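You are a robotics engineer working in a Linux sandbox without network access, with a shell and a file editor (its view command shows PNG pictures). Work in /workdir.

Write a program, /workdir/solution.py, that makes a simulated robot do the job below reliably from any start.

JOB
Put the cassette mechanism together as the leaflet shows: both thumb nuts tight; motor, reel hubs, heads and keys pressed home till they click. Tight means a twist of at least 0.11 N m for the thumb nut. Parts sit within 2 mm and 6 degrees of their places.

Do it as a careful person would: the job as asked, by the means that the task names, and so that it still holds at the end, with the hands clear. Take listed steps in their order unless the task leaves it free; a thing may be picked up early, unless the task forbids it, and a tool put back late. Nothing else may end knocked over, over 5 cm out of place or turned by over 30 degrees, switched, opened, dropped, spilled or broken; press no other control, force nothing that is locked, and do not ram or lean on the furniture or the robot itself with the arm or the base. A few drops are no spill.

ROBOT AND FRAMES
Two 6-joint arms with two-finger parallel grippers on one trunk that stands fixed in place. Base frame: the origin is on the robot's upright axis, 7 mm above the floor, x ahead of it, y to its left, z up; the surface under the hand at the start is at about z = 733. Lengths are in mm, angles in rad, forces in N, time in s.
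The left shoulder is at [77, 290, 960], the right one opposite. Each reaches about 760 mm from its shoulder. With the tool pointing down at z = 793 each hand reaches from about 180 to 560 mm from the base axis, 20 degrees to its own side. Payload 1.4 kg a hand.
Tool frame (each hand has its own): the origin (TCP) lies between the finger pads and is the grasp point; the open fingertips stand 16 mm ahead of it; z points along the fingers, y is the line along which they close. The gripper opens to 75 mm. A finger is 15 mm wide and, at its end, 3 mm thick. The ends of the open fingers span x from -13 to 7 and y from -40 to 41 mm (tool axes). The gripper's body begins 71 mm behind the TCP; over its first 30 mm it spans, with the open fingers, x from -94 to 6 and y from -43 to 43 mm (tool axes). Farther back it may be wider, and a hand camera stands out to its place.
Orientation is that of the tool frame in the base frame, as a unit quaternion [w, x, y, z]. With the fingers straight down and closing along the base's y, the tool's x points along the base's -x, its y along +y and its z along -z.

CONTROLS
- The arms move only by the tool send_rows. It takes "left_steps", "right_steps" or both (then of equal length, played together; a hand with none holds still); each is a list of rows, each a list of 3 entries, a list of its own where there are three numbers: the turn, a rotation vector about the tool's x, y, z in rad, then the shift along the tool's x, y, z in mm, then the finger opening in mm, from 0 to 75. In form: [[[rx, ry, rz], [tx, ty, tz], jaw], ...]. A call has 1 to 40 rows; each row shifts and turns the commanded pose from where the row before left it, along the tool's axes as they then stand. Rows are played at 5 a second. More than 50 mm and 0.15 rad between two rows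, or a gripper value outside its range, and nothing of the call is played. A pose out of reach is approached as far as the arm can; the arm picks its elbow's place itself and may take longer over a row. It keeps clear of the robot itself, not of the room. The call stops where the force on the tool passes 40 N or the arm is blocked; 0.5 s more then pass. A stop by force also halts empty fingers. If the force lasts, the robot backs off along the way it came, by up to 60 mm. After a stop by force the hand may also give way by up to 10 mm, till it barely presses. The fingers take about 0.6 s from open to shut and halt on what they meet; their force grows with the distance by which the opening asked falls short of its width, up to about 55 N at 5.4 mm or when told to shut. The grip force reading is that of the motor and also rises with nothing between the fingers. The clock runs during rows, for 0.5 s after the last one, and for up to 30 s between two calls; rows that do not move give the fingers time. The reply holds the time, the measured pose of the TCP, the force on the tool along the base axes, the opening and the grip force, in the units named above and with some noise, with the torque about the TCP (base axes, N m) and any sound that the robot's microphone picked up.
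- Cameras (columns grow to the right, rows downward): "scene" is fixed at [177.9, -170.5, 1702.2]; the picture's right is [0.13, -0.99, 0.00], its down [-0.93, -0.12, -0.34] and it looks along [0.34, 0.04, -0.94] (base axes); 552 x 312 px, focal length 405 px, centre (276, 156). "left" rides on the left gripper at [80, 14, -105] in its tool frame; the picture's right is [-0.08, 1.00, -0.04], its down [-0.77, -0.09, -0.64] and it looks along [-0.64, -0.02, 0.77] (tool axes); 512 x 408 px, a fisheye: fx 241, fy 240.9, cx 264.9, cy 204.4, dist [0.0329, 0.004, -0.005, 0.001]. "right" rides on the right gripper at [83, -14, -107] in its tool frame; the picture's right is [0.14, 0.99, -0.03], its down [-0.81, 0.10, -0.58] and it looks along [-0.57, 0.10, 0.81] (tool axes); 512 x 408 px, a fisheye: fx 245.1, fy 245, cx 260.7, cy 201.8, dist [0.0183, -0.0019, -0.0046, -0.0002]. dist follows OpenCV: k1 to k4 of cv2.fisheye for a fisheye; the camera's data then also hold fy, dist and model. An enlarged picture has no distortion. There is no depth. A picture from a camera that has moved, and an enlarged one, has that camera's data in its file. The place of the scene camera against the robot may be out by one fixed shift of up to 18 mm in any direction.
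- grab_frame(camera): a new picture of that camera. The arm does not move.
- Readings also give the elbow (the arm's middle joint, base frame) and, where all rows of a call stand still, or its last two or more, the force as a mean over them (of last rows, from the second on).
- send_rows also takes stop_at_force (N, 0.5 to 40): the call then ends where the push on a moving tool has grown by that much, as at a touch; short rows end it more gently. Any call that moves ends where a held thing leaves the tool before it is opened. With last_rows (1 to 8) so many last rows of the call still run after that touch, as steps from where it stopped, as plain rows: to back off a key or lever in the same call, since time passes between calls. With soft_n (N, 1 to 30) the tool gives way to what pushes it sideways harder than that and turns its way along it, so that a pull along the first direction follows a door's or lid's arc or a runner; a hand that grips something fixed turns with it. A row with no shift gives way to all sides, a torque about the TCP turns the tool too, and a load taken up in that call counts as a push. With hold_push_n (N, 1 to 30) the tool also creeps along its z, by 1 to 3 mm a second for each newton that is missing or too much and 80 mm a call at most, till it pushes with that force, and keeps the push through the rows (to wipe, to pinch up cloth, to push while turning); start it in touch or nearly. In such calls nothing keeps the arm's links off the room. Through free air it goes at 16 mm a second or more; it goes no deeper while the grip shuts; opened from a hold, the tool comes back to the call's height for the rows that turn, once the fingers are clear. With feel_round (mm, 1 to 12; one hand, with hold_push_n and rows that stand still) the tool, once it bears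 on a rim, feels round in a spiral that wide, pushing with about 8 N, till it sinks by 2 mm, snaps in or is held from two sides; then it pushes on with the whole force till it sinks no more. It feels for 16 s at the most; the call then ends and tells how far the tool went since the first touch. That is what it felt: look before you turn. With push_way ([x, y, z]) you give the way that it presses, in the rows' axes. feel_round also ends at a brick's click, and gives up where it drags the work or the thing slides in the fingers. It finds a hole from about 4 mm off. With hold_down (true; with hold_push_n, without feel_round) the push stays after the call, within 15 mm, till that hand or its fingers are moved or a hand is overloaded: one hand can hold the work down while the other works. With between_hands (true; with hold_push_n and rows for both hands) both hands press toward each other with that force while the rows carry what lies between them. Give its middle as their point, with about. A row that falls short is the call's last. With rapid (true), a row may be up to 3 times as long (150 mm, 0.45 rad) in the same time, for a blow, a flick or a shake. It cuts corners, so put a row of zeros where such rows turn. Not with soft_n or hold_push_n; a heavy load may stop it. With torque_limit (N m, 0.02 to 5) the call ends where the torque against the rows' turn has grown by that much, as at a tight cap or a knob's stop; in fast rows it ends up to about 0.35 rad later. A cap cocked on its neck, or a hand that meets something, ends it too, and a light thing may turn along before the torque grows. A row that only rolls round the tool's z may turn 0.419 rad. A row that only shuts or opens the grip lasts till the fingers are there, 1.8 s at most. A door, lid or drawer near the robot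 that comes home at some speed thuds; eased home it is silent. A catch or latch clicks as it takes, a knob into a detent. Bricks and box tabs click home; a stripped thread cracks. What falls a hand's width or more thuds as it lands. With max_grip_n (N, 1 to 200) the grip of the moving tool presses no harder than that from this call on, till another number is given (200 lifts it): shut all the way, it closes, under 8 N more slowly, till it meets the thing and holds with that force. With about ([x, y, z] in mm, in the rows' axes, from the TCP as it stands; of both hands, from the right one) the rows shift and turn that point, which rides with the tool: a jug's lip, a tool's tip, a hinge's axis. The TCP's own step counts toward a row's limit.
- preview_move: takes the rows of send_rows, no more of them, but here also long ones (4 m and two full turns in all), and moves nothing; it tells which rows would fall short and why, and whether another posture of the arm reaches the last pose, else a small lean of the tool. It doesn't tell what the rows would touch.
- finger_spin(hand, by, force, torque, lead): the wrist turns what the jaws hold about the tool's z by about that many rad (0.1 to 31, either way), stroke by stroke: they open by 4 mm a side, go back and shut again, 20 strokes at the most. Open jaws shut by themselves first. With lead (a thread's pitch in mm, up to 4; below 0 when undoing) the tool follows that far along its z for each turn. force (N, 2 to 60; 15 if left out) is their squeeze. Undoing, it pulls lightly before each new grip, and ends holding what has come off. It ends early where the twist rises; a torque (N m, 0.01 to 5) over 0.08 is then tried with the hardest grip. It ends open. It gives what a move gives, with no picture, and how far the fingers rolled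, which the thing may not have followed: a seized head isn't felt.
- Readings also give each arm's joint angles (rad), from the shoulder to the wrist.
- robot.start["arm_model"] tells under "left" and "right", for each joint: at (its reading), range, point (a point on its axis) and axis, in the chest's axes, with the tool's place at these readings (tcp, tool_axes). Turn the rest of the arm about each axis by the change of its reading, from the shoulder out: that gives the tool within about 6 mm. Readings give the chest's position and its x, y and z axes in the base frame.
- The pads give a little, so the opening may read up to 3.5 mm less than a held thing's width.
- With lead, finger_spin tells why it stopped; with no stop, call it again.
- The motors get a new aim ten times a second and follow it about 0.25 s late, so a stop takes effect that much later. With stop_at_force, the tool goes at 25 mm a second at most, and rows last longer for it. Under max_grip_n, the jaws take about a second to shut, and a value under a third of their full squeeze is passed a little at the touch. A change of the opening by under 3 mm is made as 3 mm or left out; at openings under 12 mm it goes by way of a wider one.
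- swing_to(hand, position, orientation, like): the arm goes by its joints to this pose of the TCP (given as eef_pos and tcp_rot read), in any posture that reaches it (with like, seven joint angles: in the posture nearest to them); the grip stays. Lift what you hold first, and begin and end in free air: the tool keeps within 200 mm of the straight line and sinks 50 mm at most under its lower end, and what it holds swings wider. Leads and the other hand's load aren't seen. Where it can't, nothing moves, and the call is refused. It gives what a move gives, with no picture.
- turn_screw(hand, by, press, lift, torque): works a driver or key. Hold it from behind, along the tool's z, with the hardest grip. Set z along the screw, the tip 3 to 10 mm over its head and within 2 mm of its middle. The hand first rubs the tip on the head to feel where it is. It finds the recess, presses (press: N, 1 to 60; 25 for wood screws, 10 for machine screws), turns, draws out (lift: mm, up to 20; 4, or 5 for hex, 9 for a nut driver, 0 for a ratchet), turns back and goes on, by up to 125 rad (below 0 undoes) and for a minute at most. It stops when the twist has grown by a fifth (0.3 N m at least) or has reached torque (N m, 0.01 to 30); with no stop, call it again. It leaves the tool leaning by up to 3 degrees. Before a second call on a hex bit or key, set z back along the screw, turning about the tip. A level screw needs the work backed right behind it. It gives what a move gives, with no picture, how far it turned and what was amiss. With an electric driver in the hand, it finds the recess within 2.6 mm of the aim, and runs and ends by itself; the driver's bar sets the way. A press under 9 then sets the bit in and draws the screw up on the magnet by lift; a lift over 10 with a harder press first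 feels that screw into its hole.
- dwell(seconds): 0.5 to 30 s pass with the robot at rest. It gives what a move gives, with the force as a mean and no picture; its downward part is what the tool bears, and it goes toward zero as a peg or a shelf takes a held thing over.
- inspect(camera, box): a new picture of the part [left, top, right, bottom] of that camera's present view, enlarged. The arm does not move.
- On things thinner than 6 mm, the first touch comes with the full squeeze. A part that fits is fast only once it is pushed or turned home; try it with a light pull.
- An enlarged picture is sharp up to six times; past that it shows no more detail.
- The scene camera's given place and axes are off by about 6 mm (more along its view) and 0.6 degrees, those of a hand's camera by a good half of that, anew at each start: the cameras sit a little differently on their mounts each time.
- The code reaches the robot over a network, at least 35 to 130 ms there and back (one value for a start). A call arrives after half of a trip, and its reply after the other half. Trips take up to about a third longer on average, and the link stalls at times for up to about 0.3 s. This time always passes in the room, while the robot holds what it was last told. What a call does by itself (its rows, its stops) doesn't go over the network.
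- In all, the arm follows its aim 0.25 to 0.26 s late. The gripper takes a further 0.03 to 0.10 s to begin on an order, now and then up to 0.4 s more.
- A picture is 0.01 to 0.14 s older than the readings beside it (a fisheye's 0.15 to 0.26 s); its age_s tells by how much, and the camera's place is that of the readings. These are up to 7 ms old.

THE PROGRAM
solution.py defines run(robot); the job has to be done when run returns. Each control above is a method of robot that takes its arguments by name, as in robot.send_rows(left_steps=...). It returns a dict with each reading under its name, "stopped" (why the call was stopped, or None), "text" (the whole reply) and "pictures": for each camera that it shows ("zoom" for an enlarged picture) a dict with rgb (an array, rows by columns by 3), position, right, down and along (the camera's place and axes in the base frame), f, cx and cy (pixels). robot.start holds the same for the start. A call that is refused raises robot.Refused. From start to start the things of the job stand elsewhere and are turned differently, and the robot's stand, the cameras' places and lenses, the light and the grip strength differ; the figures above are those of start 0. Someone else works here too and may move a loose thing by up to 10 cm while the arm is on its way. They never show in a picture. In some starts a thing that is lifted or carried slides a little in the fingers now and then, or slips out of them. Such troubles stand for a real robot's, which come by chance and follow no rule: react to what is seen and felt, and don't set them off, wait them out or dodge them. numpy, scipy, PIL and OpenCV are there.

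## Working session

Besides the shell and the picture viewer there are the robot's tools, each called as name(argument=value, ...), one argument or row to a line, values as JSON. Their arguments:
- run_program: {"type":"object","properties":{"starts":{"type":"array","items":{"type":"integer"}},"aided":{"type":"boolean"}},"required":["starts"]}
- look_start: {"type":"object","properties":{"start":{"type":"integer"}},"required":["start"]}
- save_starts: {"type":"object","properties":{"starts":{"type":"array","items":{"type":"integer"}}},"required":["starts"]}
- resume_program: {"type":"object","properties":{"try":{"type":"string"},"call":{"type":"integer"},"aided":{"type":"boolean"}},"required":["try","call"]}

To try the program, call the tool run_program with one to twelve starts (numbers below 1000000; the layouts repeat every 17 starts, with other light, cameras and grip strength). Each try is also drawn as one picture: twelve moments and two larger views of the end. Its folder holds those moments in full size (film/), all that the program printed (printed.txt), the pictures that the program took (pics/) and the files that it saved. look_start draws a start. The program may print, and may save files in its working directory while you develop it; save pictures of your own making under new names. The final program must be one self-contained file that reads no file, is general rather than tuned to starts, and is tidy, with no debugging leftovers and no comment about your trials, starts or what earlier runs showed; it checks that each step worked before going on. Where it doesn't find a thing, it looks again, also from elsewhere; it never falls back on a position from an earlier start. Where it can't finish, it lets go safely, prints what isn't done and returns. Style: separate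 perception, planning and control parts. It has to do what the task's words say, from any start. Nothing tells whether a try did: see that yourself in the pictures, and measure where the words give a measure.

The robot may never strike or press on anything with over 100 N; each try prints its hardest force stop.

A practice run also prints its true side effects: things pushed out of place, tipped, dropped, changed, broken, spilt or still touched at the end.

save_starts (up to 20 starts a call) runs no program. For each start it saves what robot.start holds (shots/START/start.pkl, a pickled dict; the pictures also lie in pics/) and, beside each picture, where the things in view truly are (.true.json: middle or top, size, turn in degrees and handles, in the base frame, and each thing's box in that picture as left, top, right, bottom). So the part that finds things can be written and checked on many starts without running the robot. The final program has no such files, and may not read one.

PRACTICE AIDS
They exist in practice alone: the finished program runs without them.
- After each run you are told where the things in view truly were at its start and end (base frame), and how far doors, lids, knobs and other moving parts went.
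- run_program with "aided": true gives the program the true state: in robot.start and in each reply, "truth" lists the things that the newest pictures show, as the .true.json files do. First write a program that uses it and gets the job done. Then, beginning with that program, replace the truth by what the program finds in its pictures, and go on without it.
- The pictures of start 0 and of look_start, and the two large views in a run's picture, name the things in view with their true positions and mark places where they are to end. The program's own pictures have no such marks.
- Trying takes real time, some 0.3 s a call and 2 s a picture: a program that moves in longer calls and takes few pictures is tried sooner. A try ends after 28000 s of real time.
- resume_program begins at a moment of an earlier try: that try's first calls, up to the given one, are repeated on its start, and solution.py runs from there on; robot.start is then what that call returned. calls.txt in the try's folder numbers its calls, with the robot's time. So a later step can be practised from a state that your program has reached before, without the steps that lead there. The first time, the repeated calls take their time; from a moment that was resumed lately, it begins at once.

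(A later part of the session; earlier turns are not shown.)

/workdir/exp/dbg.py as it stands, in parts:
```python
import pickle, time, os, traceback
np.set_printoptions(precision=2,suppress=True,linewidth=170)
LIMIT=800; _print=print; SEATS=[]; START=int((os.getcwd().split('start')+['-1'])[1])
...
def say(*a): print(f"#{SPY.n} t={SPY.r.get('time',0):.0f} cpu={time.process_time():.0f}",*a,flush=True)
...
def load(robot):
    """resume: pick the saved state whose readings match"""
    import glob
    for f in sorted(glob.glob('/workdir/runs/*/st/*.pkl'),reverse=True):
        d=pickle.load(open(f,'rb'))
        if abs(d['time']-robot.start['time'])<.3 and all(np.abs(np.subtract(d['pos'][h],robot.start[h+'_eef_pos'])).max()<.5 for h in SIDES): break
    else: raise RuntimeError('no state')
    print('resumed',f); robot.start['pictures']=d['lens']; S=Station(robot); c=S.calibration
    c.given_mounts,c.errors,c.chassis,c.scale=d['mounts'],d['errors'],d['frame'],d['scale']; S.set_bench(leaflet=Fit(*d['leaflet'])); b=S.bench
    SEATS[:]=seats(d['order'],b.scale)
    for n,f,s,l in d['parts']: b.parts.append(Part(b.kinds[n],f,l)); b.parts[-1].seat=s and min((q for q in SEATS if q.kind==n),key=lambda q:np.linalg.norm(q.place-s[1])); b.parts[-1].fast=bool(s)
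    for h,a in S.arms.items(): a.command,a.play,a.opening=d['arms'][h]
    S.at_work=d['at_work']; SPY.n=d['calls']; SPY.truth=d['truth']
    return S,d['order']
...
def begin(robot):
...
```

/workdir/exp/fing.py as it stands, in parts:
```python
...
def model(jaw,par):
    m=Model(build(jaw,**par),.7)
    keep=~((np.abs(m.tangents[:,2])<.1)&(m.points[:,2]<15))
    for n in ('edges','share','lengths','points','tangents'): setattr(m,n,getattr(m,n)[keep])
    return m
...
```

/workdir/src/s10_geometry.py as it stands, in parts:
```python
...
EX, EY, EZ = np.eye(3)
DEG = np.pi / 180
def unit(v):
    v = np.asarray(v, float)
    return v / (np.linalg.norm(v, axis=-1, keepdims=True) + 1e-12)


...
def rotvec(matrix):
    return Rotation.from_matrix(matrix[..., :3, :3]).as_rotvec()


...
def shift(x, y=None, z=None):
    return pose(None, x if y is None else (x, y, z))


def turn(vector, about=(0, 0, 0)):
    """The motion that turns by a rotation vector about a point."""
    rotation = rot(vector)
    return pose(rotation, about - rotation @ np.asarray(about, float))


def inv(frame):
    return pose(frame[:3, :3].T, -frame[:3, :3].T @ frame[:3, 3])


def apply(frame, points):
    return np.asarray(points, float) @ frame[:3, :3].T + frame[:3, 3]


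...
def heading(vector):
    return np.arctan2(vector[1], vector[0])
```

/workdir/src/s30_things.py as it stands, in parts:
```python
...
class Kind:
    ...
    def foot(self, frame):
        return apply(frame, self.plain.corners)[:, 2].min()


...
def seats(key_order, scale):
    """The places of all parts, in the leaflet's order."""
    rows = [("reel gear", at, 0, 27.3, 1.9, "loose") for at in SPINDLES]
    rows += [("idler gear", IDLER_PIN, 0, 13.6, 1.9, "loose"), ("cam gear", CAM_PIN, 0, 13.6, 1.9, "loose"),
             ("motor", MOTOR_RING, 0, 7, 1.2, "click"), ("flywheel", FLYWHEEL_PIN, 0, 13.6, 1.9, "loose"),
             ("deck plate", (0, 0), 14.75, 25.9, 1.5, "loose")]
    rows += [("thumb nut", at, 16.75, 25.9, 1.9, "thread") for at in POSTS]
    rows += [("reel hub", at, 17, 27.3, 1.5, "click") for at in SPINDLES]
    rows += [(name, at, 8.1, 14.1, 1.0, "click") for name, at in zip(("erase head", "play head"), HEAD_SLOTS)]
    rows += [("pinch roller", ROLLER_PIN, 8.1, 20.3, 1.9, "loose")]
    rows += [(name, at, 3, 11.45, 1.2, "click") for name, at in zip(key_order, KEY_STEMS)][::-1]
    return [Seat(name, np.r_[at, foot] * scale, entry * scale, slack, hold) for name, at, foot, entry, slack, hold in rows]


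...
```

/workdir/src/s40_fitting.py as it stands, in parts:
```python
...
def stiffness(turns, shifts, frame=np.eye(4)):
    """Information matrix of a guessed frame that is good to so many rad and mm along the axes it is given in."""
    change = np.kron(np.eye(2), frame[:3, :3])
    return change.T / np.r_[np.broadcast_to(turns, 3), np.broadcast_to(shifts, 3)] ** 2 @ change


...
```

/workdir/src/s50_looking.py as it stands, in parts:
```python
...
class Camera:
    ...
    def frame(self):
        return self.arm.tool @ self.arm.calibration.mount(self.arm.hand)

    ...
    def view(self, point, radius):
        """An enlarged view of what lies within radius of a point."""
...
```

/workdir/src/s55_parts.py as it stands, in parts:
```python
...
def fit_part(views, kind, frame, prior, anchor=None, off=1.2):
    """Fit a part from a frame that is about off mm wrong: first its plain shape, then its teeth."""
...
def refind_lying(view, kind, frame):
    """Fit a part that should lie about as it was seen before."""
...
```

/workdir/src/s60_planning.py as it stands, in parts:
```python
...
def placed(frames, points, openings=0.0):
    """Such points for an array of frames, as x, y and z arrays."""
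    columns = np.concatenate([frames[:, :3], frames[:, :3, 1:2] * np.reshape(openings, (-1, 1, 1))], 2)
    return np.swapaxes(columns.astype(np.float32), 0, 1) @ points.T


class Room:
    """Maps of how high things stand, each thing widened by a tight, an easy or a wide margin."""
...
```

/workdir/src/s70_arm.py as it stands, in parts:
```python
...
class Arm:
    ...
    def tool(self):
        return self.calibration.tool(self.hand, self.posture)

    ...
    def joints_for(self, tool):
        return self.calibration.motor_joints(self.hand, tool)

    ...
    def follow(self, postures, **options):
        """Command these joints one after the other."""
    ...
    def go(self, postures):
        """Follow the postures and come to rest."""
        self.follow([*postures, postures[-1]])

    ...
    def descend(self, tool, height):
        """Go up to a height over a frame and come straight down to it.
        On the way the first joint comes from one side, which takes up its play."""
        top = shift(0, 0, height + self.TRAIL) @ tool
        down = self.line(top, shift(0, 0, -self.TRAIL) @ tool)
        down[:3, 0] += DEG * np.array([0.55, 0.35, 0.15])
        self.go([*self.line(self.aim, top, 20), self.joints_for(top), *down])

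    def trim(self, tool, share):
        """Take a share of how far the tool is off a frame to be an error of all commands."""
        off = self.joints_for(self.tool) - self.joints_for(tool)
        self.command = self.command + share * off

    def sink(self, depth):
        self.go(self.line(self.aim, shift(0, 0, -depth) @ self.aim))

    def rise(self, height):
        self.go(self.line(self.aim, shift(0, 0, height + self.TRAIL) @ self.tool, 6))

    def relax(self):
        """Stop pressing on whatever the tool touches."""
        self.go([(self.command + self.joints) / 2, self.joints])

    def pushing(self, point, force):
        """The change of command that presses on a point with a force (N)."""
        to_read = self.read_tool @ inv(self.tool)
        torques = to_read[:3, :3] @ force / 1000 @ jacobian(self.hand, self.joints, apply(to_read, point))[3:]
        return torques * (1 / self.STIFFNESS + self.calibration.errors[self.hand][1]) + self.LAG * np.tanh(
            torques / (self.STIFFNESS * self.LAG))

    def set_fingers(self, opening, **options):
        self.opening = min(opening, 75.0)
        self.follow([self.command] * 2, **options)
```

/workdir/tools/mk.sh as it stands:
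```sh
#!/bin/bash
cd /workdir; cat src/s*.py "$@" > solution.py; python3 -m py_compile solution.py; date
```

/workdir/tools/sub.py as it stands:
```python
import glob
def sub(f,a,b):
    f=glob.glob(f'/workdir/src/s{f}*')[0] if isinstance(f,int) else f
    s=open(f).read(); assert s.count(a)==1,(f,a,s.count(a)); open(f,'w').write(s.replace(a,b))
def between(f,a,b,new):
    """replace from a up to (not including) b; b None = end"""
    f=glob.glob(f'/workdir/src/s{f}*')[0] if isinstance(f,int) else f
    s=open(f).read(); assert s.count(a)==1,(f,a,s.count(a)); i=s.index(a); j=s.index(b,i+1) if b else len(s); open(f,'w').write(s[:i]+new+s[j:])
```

View /tmp/m.png

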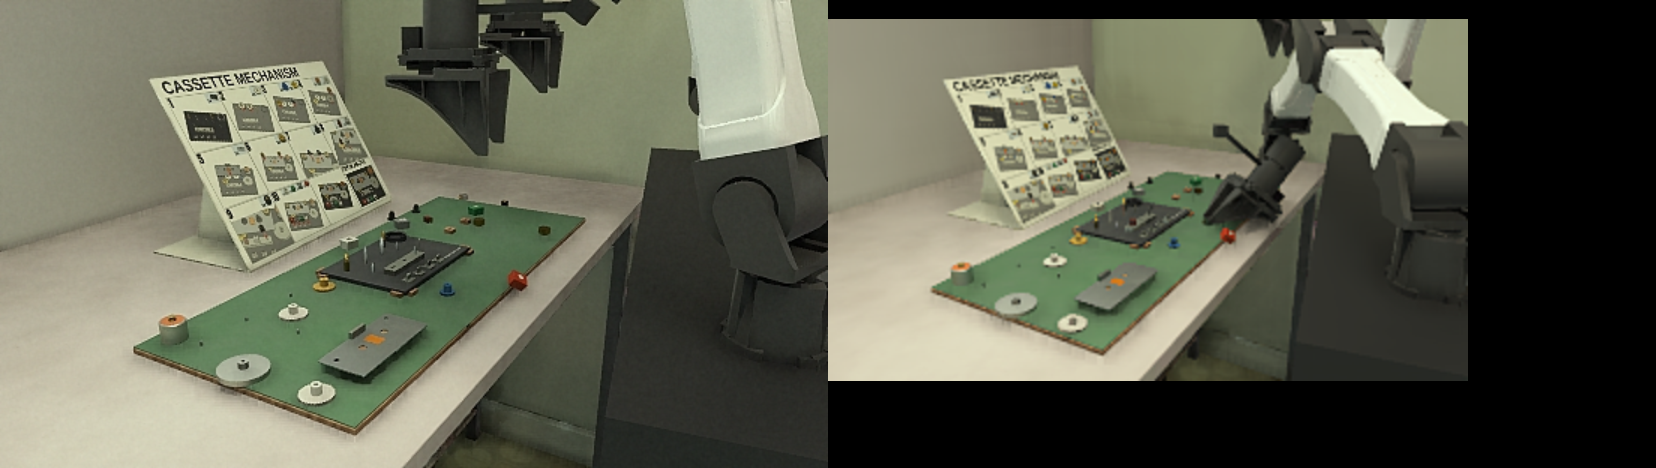

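```bash
cd /workdir && python3 - <<'E'
exec(open('tools/sub.py').read())
sub('exp/dbg.py',"""    else: raise RuntimeError('no state')
""","""    else:
        f=[f for f in sorted(glob.glob(f'/workdir/runs/{FROM}_start{START}/st/*.pkl')) if pickle.load(open(f,'rb'))['time']<robot.start['time']][-1]; d=pickle.load(open(f,'rb')); d['arms']=None
""")
sub('exp/dbg.py',"    for h,a in S.arms.items(): a.command,a.play,a.opening=d['arms'][h]","    for h,a in S.arms.items(): a.command,a.play,a.opening=d['arms'][h] if d['arms'] else (a.joints,a.play,a.width)")
sub(30,'rows += [(name, at, 3, 11.45, 1.2, "click")','rows += [(name, at, 3.75, 11.45, 1.4, "click")')
E
cat > exp/e14.py <<'E'
FROM='022'; LIMIT=9999
def run(robot):
    S,order=begin(robot); arm=S.arms['left']; cam=S.cameras['left']; b=S.bench
    e=pickle.load(open(glob.glob(f'/workdir/runs/022_start{START}/dump/{245 if START==10 else 235:04d}*refind*')[0],'rb')); k=b.kinds[e['kind']]; P=e['got']; T0=arm.tool
    def look():
        v=cam.view(apply(P,k.model.middle),22); return refind_lying(v,k,P).frame,v
    for i in range(2): arm.descend(shift(0,0,12)@T0,8); arm.trim(shift(0,0,12)@T0,.9)
    if START==10:
        ax=unit(np.cross(T0[:3,2],-EZ))
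        for d in (0,-4,5,10,20,30,40,55,70):
            T=turn(d*DEG*ax,apply(T0,(0,0,16)))@T0; T=shift(0,0,k.foot(P)+7-placed(T[None],Room.FINGERS,arm.width)[2].min())@T
            try:
                arm.descend(T,8); arm.trim(T,.5); f0,m0=arm.force,arm.torque; arm.sink(12); Q,v=look()
                say('TILT',round(np.arccos(-arm.tool[2,2])/DEG),'tip over foot',round(placed(arm.tool[None],Room.FINGERS,arm.width)[2].min()-k.foot(Q),1),'foot-board',round(k.foot(Q)-b.board_top,1))
                rest=arm.joints; arm.go([rest+arm.pushing(apply(arm.tool,(0,0,16)),-f*EZ) for f in (4,8,12,12,12)]); R=arm.tool[:3,:3]
                say('   pressed tip',round(placed(arm.tool[None],Room.FINGERS,arm.width)[2].min()-k.foot(Q),1),'tilt',round(np.arccos(-arm.tool[2,2])/DEG,1),arm.force@R,arm.torque@R); arm.relax(); arm.rise(12)
            except Setback as s: say(s)
        return
    axis=P[:3,3]; T0=shift(0,0,axis[2]+19.5-T0[2,3])@T0
    def phase():
        Q,v=look(); r=fit_part([v],k,Q,stiffness((.04,.04,.2),3)); return round(heading(r.frame[:3,0])/DEG%18,1),round(r.frame[2,3],1)
    def back():
        for i in range(4):
            arm.descend(T0,6); arm.trim(T0,.5)
            if np.linalg.norm(arm.tool[:3,3]-T0[:3,3])<1.3: break
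        say('PHASE',phase())
    at=lambda a: arm.joints_for(turn(-a*DEG*EZ,axis)@T0)
    rep=lambda: f'{(arm.torque+np.cross(arm.tool[:3,3]-axis,arm.force)/1000)[2]:.2f}/{-rotvec(arm.tool@inv(T0))[2]/DEG:.1f}/{np.linalg.norm(apply(arm.tool@inv(T0),axis)-axis):.0f}'
    for grip,n in ((16,16),(28,8),(40,8),(200,8)):
        back(); arm.set_fingers(0,max_grip_n=grip); out=[]
        for a in np.arange(1,n+1)*5:
            try: arm.follow([at(a)]*3)
            except Setback as s: out.append('STOP')
            out.append(rep())
        say('GRIP',grip,SPY.r['left_finger_force'],' '.join(out)); arm.relax(); arm.set_fingers(29)
    for lim in (.12,.25,None):
        back(); arm.set_fingers(0,max_grip_n=200)
        try: arm.follow([at(a) for a in np.arange(1,9)*7.5],**({'torque_limit':lim} if lim else {}))
        except Setback as s: pass
        say('LIMIT',lim,rep()); arm.relax(); arm.set_fingers(29)
    back()
E
tools/mk.sh exp/dbg.py exp/e14.py
```

```text
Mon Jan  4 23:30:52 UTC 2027
```

resume_program(
  try="022_start5",
  call=235,
  aided=true,
)

```text
start 5: the program crashed; ended at 503 s after 0 calls; force stops 0; side effects: the hand isn't clear of cd nut0; picture: runs/023_start5/film.png
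truly, at the start (base frame, mm): flywheel middle [377.0, -111.0, 752.0], turned -129.0 degrees; idler gear middle [498.0, 63.0, 752.0], turned 157.0 degrees; cam gear middle [527.0, 219.0, 750.0], turned -83.0 degrees; reel gear middle [334.0, 377.0, 752.0], turned 120.0 degrees; reel gear middle [426.0, 275.0, 752.0], turned 176.0 degrees; deck plate middle [284.0, 264.0, 761.0], turned 92.0 degrees; pinch roller middle [506.0, -282.0, 751.0], turned -79.0 degrees; drive motor middle [506.0, 410.0, 751.0], turned -64.0 degrees; thumb nut middle [271.0, 353.0, 752.0], turned -143.0 degrees; reel hub middle [301.0, -72.0, 753.0], turned 167.0 degrees; thumb nut middle [488.0, -86.0, 752.0], turned 68.0 degrees; reel hub middle [366.0, 173.0, 753.0], turned 64.0 degrees; play head middle [368.0, -285.0, 752.0], turned 121.0 degrees; record key cap middle [260.0, 36.0, 753.0], turned 143.0 degrees; wind key cap middle [339.0, -221.0, 753.0], turned 171.0 degrees; play key cap middle [235.0, 169.0, 753.0], turned -175.0 degrees
truly, at the end (base frame, mm): flywheel middle [377.0, -111.0, 752.0], turned -129.0 degrees; idler gear middle [498.0, 63.0, 752.0], turned 157.0 degrees; cam gear middle [528.0, 219.0, 750.0], turned -83.0 degrees; reel gear middle [334.0, 377.0, 752.0], turned 120.0 degrees; reel gear middle [426.0, 275.0, 752.0], turned 176.0 degrees; deck plate middle [429.0, 61.0, 773.0], turned -88.0 degrees; pinch roller middle [506.0, -282.0, 751.0], turned -79.0 degrees; drive motor middle [506.0, 410.0, 751.0], turned -64.0 degrees; thumb nut middle [440.0, 114.0, 775.0], turned -21.0 degrees; reel hub middle [301.0, -71.0, 753.0], turned 167.0 degrees; thumb nut middle [488.0, -86.0, 752.0], turned 68.0 degrees; reel hub middle [367.0, 173.0, 753.0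], turned 64.0 degrees; play head middle [368.0, -284.0, 752.0], turned 121.0 degrees; erase head middle [551.0, -242.0, 742.0], turned 178.0 degrees; record key cap middle [260.0, 36.0, 753.0], turned 143.0 degrees; wind key cap middle [339.0, -221.0, 753.0], turned 171.0 degrees
Traceback (most recent call last):
  File "solution.py", line 2390, in run
    e=pickle.load(open(glob.glob(f'/workdir/runs/022_start{START}/dump/{245 if START==10 else 235:04d}*refind*')[0],'rb')); k=b.kinds[e['kind']]; P=e['got']; T0=arm.tool
                       ^^^^
NameError: name 'glob' is not defined. Did you forget to import 'glob'?
```

resume_program(
  try="022_start10",
  call=244,
  aided=true,
)

```text
start 10: the program crashed; ended at 496 s after 0 calls; force stops 0; side effects: cd work is still touched; picture: runs/024_start10/film.png
truly, at the start (base frame, mm): flywheel middle [509.0, 312.0, 754.0], turned -11.0 degrees; idler gear middle [380.0, 60.0, 754.0], turned 155.0 degrees; cam gear middle [535.0, 99.0, 754.0], turned -83.0 degrees; reel gear middle [421.0, 324.0, 754.0], turned -108.0 degrees; reel gear middle [530.0, 183.0, 754.0], turned -146.0 degrees; deck plate middle [404.0, 227.0, 762.0], turned -99.0 degrees; pinch roller middle [411.0, -379.0, 745.0], turned 114.0 degrees; drive motor middle [620.0, 280.0, 762.0], turned -96.0 degrees; thumb nut middle [418.0, -223.0, 754.0], turned 116.0 degrees; reel hub middle [545.0, -261.0, 755.0], turned 80.0 degrees; thumb nut middle [307.0, -214.0, 754.0], turned -6.0 degrees; reel hub middle [569.0, -207.0, 755.0], turned 92.0 degrees; play head middle [500.0, -399.0, 745.0], turned -35.0 degrees; erase head middle [502.0, -212.0, 753.0], turned -147.0 degrees; record key cap middle [304.0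, -1.0, 753.0], turned -152.0 degrees; wind key cap middle [535.0, -170.0, 755.0], turned 47.0 degrees
truly, at the end (base frame, mm): flywheel middle [509.0, 312.0, 754.0], turned -11.0 degrees; idler gear middle [380.0, 60.0, 754.0], turned 155.0 degrees; cam gear middle [535.0, 99.0, 754.0], turned -83.0 degrees; reel gear middle [421.0, 324.0, 754.0], turned -108.0 degrees; reel gear middle [530.0, 183.0, 754.0], turned -146.0 degrees; deck plate middle [404.0, 227.0, 762.0], turned -99.0 degrees; pinch roller middle [411.0, -379.0, 745.0], turned 114.0 degrees; drive motor middle [620.0, 280.0, 762.0], turned -96.0 degrees; thumb nut middle [418.0, -223.0, 754.0], turned 116.0 degrees; reel hub middle [545.0, -261.0, 755.0], turned 80.0 degrees; thumb nut middle [307.0, -214.0, 754.0], turned -6.0 degrees; reel hub middle [569.0, -207.0, 755.0], turned 92.0 degrees; play head middle [353.0, -49.0, 755.0], turned 143.0 degrees; erase head middle [464.0, 35.0, 767.0], turned -99.0 degrees; record key cap middle [304.0, -1.0, 753.0], turned -153.0 degrees; wind key cap middle [535.0, -170.0, 755.0], turned 47.0 degrees
Traceback (most recent call last):
  File "solution.py", line 2390, in run
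    e=pickle.load(open(glob.glob(f'/workdir/runs/022_start{START}/dump/{245 if START==10 else 235:04d}*refind*')[0],'rb')); k=b.kinds[e['kind']]; P=e['got']; T0=arm.tool
                       ^^^^
NameError: name 'glob' is not defined. Did you forget to import 'glob'?
```

```bash
cd /workdir; for d in runs/02[34]_*; do echo $d; grep -v 'desc\|lying\|fingers\|push' $d/log.txt | cut -c1-330; done
```

```text
runs/023_start5
resumed /workdir/runs/022_start5/st/0125_seat6.pkl
runs/024_start10
resumed /workdir/runs/022_start10/st/0152_seat11.pkl
```

```bash
cd /workdir && sed -i 's/^import pickle, time, os, traceback/import pickle, time, os, traceback, glob/' exp/dbg.py && tools/mk.sh exp/dbg.py exp/e14.py; python3 -m pyflakes solution.py 2>&1 | head -3
```

```text
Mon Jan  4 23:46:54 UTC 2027
python3.13: No module named pyflakes
```

resume_program(
  try="022_start5",
  call=235,
  aided=true,
)

```text
start 5: the program ran to its end; ended at 623 s after 87 calls; force stops 0; side effects: the hand isn't clear of cd nut0; picture: runs/025_start5/film.png
truly, at the start (base frame, mm): flywheel middle [377.0, -111.0, 752.0], turned -129.0 degrees; idler gear middle [498.0, 63.0, 752.0], turned 157.0 degrees; cam gear middle [527.0, 219.0, 750.0], turned -83.0 degrees; reel gear middle [334.0, 377.0, 752.0], turned 120.0 degrees; reel gear middle [426.0, 275.0, 752.0], turned 176.0 degrees; deck plate middle [284.0, 264.0, 761.0], turned 92.0 degrees; pinch roller middle [506.0, -282.0, 751.0], turned -79.0 degrees; drive motor middle [506.0, 410.0, 751.0], turned -64.0 degrees; thumb nut middle [271.0, 353.0, 752.0], turned -143.0 degrees; reel hub middle [301.0, -72.0, 753.0], turned 167.0 degrees; thumb nut middle [488.0, -86.0, 752.0], turned 68.0 degrees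; reel hub middle [366.0, 173.0, 753.0], turned 64.0 degrees; play head middle [368.0, -285.0, 752.0], turned 121.0 degrees; record key cap middle [260.0, 36.0, 753.0], turned 143.0 degrees; wind key cap middle [339.0, -221.0, 753.0], turned 171.0 degrees; play key cap middle [235.0, 169.0, 753.0], turned -175.0 degrees
truly, at the end (base frame, mm): flywheel middle [377.0, -111.0, 752.0], turned -129.0 degrees; idler gear middle [498.0, 63.0, 752.0], turned 157.0 degrees; cam gear middle [528.0, 219.0, 750.0], turned -83.0 degrees; reel gear middle [334.0, 378.0, 752.0], turned 120.0 degrees; reel gear middle [426.0, 275.0, 752.0], turned 176.0 degrees; deck plate middle [429.0, 60.0, 773.0], turned -88.0 degrees; pinch roller middle [506.0, -282.0, 751.0], turned -79.0 degrees; drive motor middle [506.0, 410.0, 751.0], turned -64.0 degrees; thumb nut middle [439.0, 113.0, 775.0], turned -58.0 degrees; reel hub middle [301.0, -71.0, 753.0], turned 167.0 degrees; thumb nut middle [488.0, -86.0, 752.0], turned 68.0 degrees; reel hub middle [366.0, 173.0, 753.0], turned 64.0 degrees; play head middle [368.0, -284.0, 752.0], turned 121.0 degrees; erase head middle [551.0, -242.0, 742.0], turned 178.0 degrees; record key cap middle [260.0, 36.0, 753.0], turned 143.0 degrees; wind key cap middle [339.0, -221.0, 753.0], turned 171.0 degrees
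```

resume_program(
  try="022_start10",
  call=244,
  aided=true,
)

```text
start 10: the program ran to its end; ended at 578 s after 56 calls; force stops 0; side effects: the hand isn't clear of cd play head; picture: runs/026_start10/film.png
truly, at the start (base frame, mm): flywheel middle [509.0, 312.0, 754.0], turned -11.0 degrees; idler gear middle [380.0, 60.0, 754.0], turned 155.0 degrees; cam gear middle [535.0, 99.0, 754.0], turned -83.0 degrees; reel gear middle [421.0, 324.0, 754.0], turned -108.0 degrees; reel gear middle [530.0, 183.0, 754.0], turned -146.0 degrees; deck plate middle [404.0, 227.0, 762.0], turned -99.0 degrees; pinch roller middle [411.0, -379.0, 745.0], turned 114.0 degrees; drive motor middle [620.0, 280.0, 762.0], turned -96.0 degrees; thumb nut middle [418.0, -223.0, 754.0], turned 116.0 degrees; reel hub middle [545.0, -261.0, 755.0], turned 80.0 degrees; thumb nut middle [307.0, -214.0, 754.0], turned -6.0 degrees; reel hub middle [569.0, -207.0, 755.0], turned 92.0 degrees; play head middle [500.0, -399.0, 745.0], turned -35.0 degrees; erase head middle [502.0, -212.0, 753.0], turned -147.0 degrees; record key cap middle [304.0, -1.0, 753.0], turned -152.0 degrees; wind key cap middle [535.0, -170.0, 755.0], turned 47.0 degrees
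truly, at the end (base frame, mm): flywheel middle [509.0, 312.0, 754.0], turned -11.0 degrees; idler gear middle [380.0, 60.0, 754.0], turned 155.0 degrees; cam gear middle [535.0, 99.0, 754.0], turned -83.0 degrees; reel gear middle [421.0, 324.0, 754.0], turned -108.0 degrees; reel gear middle [530.0, 183.0, 754.0], turned -146.0 degrees; deck plate middle [404.0, 227.0, 762.0], turned -99.0 degrees; pinch roller middle [411.0, -379.0, 745.0], turned 114.0 degrees; drive motor middle [620.0, 280.0, 762.0], turned -96.0 degrees; thumb nut middle [418.0, -223.0, 754.0], turned 116.0 degrees; reel hub middle [545.0, -262.0, 755.0], turned 80.0 degrees; thumb nut middle [307.0, -215.0, 754.0], turned -6.0 degrees; reel hub middle [569.0, -207.0, 755.0], turned 92.0 degrees; play head middle [351.0, -46.0, 755.0], turned 167.0 degrees; erase head middle [464.0, 35.0, 767.0], turned -99.0 degrees; record key cap middle [304.0, -1.0, 753.0], turned -153.0 degrees; wind key cap middle [535.0, -170.0, 755.0], turned 47.0 degrees
```

```bash
cd /workdir; for d in runs/02[56]_*; do echo $d; grep -v 'desc\|lying\|fingers\|push' $d/log.txt | cut -c1-330; done
```

```text
runs/025_start5
resumed /workdir/runs/022_start5/st/0125_seat6.pkl
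#131 t=515 cpu=2 PHASE (np.float64(15.0), np.float64(766.4))
#148 t=536 cpu=2 GRIP 16 13.1 0.07/4.3/2 -0.00/9.3/2 0.01/14.7/1 0.03/19.6/1 0.10/24.1/1 0.13/28.8/1 0.17/33.9/2 0.10/39.0/2 0.08/44.0/1 0.07/49.1/2 0.05/54.5/1 0.04/59.7/2 0.01/65.0/1 0.06/69.4/2 0.11/74.1/2 0.09/79.1/2
#152 t=542 cpu=2 PHASE (np.float64(14.5), np.float64(766.2))
#161 t=554 cpu=2 GRIP 28 28.4 0.11/3.8/1 0.04/9.3/1 0.09/14.1/1 0.01/19.9/1 0.11/24.1/1 0.16/28.3/1 0.20/33.4/2 0.23/38.1/2
#165 t=559 cpu=2 PHASE (np.float64(4.0), np.float64(766.5))
#174 t=571 cpu=2 GRIP 40 34.6 0.22/2.9/1 0.21/7.8/1 0.23/13.5/2 0.10/18.8/2 0.07/24.1/3 -0.03/29.9/3 0.09/34.0/3 0.18/38.5/3
#178 t=576 cpu=3 PHASE (np.float64(2.5), np.float64(766.2))
#187 t=587 cpu=3 GRIP 200 58.8 0.21/2.9/1 0.29/7.4/1 0.28/12.0/1 0.36/16.9/1 0.41/21.6/2 0.39/26.3/2 0.37/31.4/2 0.32/37.3/2
#193 t=596 cpu=3 PHASE (np.float64(12.6), np.float64(766.5))
   #195 REPLY stopped in row 2 (left hand): the torque grew by the amount asked; the commanded pose is now the measured one ['stopped in row 2 (left hand): the torque grew by the amount asked; the commanded pose is now the measured one']
#195 t=599 cpu=3 LIMIT 0.12 -0.13/2.7/2
#199 t=603 cpu=3 PHASE (np.float64(14.8), np.float64(766.4))
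   #201 REPLY stopped in row 5 (left hand): the torque grew by the amount asked; the commanded pose is now the measured one ['stopped in row 5 (left hand): the torque grew by the amount asked; the commanded pose is now the measured one']
#201 t=606 cpu=3 LIMIT 0.25 -0.06/16.9/3
#206 t=614 cpu=4 PHASE (np.float64(13.8), np.float64(765.2))
   #208 REPLY stopped in row 8 (left hand): the held thing left the tool; the commanded pose is now the measured one ['stopped in row 8 (left hand): the held thing left the tool; the commanded pose is now the measured one']
#208 t=617 cpu=4 LIMIT None 0.09/52.0/13
#212 t=623 cpu=4 PHASE (np.float64(14.3), np.float64(766.3))
runs/026_start10
resumed /workdir/runs/022_start10/st/0152_seat11.pkl
#156 t=505 cpu=1    sink [ 0.5 -0.5 -3. ] F [-1.2  3.   4.8]
#157 t=505 cpu=1 TILT 40 tip over foot 3.0 foot-board 2.3
#158 t=507 cpu=1    pressed tip -4.0 tilt 37.2 [ 10.07  -2.54 -11.4 ] [-0.46 -0.93 -0.05]
#162 t=514 cpu=1    sink [-0.5 -0.9 -0.5] F [-1.6  4.4  7.1]
#163 t=514 cpu=1 TILT 44 tip over foot 10.0 foot-board 2.0
#164 t=515 cpu=1    pressed tip -1.7 tilt 38.4 [ 12.03  -2.14 -10.04] [-0.47 -1.52 -0.02]
#168 t=522 cpu=1    sink [ 0.   0.5 -5.6] F [-0.1  0.   2.5]
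#169 t=522 cpu=1 TILT 35 tip over foot -0.8 foot-board 2.8
#170 t=524 cpu=1    pressed tip -4.6 tilt 34.6 [  7.97  -1.31 -11.5 ] [-0.12  0.09 -0.05]
#174 t=530 cpu=1    sink [-0.2 -0.5 -6.7] F [-1.2  3.3  3.7]
#175 t=530 cpu=2 TILT 30 tip over foot -0.5 foot-board 2.2
#176 t=532 cpu=2    pressed tip -3.7 tilt 29.1 [  7.89  -2.84 -11.74] [-0.16  0.04 -0.06]
#180 t=539 cpu=2    sink [ 0.6 -0.8 -6. ] F [-0.8  0.7  2.8]
#181 t=539 cpu=2 TILT 20 tip over foot -0.1 foot-board 2.1
#182 t=541 cpu=2    pressed tip -3.1 tilt 19.2 [  4.61  -0.72 -11.95] [-0.06  0.03  0.  ]
#186 t=548 cpu=2    sink [-0.1  0.1 -7.4] F [-1.2 -0.1  3. ]
#187 t=548 cpu=2 TILT 10 tip over foot 0.1 foot-board 1.9
#188 t=550 cpu=2    pressed tip -2.4 tilt 9.3 [  1.85   0.65 -13.17] [0.01 0.01 0.  ]
#192 t=556 cpu=2    sink [ 0.  -0.1 -7.2] F [0.2 0.6 4.3]
#193 t=556 cpu=2 TILT 0 tip over foot 0.5 foot-board 1.7
#194 t=558 cpu=2    pressed tip -1.7 tilt 0.4 [  0.31   2.77 -13.31] [-0.1  -0.1   0.03]
#198 t=565 cpu=2    sink [-0.2 -0.5 -7.7] F [1.1 0.3 2.9]
#199 t=565 cpu=2 TILT 15 tip over foot 0.4 foot-board 1.5
#200 t=567 cpu=2    pressed tip -1.4 tilt 15.0 [ -2.67  -1.48 -10.56] [-0.04 -0.   -0.  ]
#204 t=574 cpu=2    sink [ 0.1 -0.7 -6.2] F [-0.6  0.8  4.5]
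#205 t=574 cpu=2 TILT 30 tip over foot 0.8 foot-board 1.1
#206 t=575 cpu=2    pressed tip -1.3 tilt 29.8 [ -6.52   0.4  -11.02] [ 0.17 -0.04 -0.14]
```

```bash
cd /workdir && ls && wc -l src/*.py exp/*.py tools/*
```

```text
__pycache__
data
exp
pics
runs
shots
solution.py
src
start0
tools
    89 src/s10_geometry.py
    67 src/s15_kinematics.py
   136 src/s20_shapes.py
   299 src/s30_things.py
   236 src/s40_fitting.py
   104 src/s45_calibration.py
   135 src/s50_looking.py
   171 src/s55_parts.py
   322 src/s60_planning.py
   121 src/s70_arm.py
   210 src/s80_station.py
   245 src/s85_handling.py
   107 src/s90_job.py
    23 exp/bd.py
    10 exp/cal2.py
    17 exp/cal3.py
    22 exp/cal4.py
    33 exp/ch2.py
    31 exp/chassis_ba.py
   144 exp/dbg.py
    12 exp/e1.py
    41 exp/e10.py
    44 exp/e11.py
    28 exp/e12.py
    10 exp/e13.py
    41 exp/e14.py
    34 exp/e2.py
    25 exp/e3.py
    34 exp/e4.py
    26 exp/e5.py
    27 exp/e6.py
    13 exp/e7.py
    11 exp/e8.py
     7 exp/e9.py
    59 exp/fing.py
    30 exp/k1.py
    42 exp/kin.py
    49 exp/lib0.py
    68 exp/lib1.py
    74 exp/parts.py
    27 exp/prep.py
    13 tools/crops.py
    13 tools/fake.py
     3 tools/lg.sh
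    14 tools/lm.py
    53 tools/load.py
     2 tools/mk.sh
    12 tools/mont.py
     8 tools/plan_test.py
     7 tools/plot.py
     8 tools/sub.py
  3357 total
```

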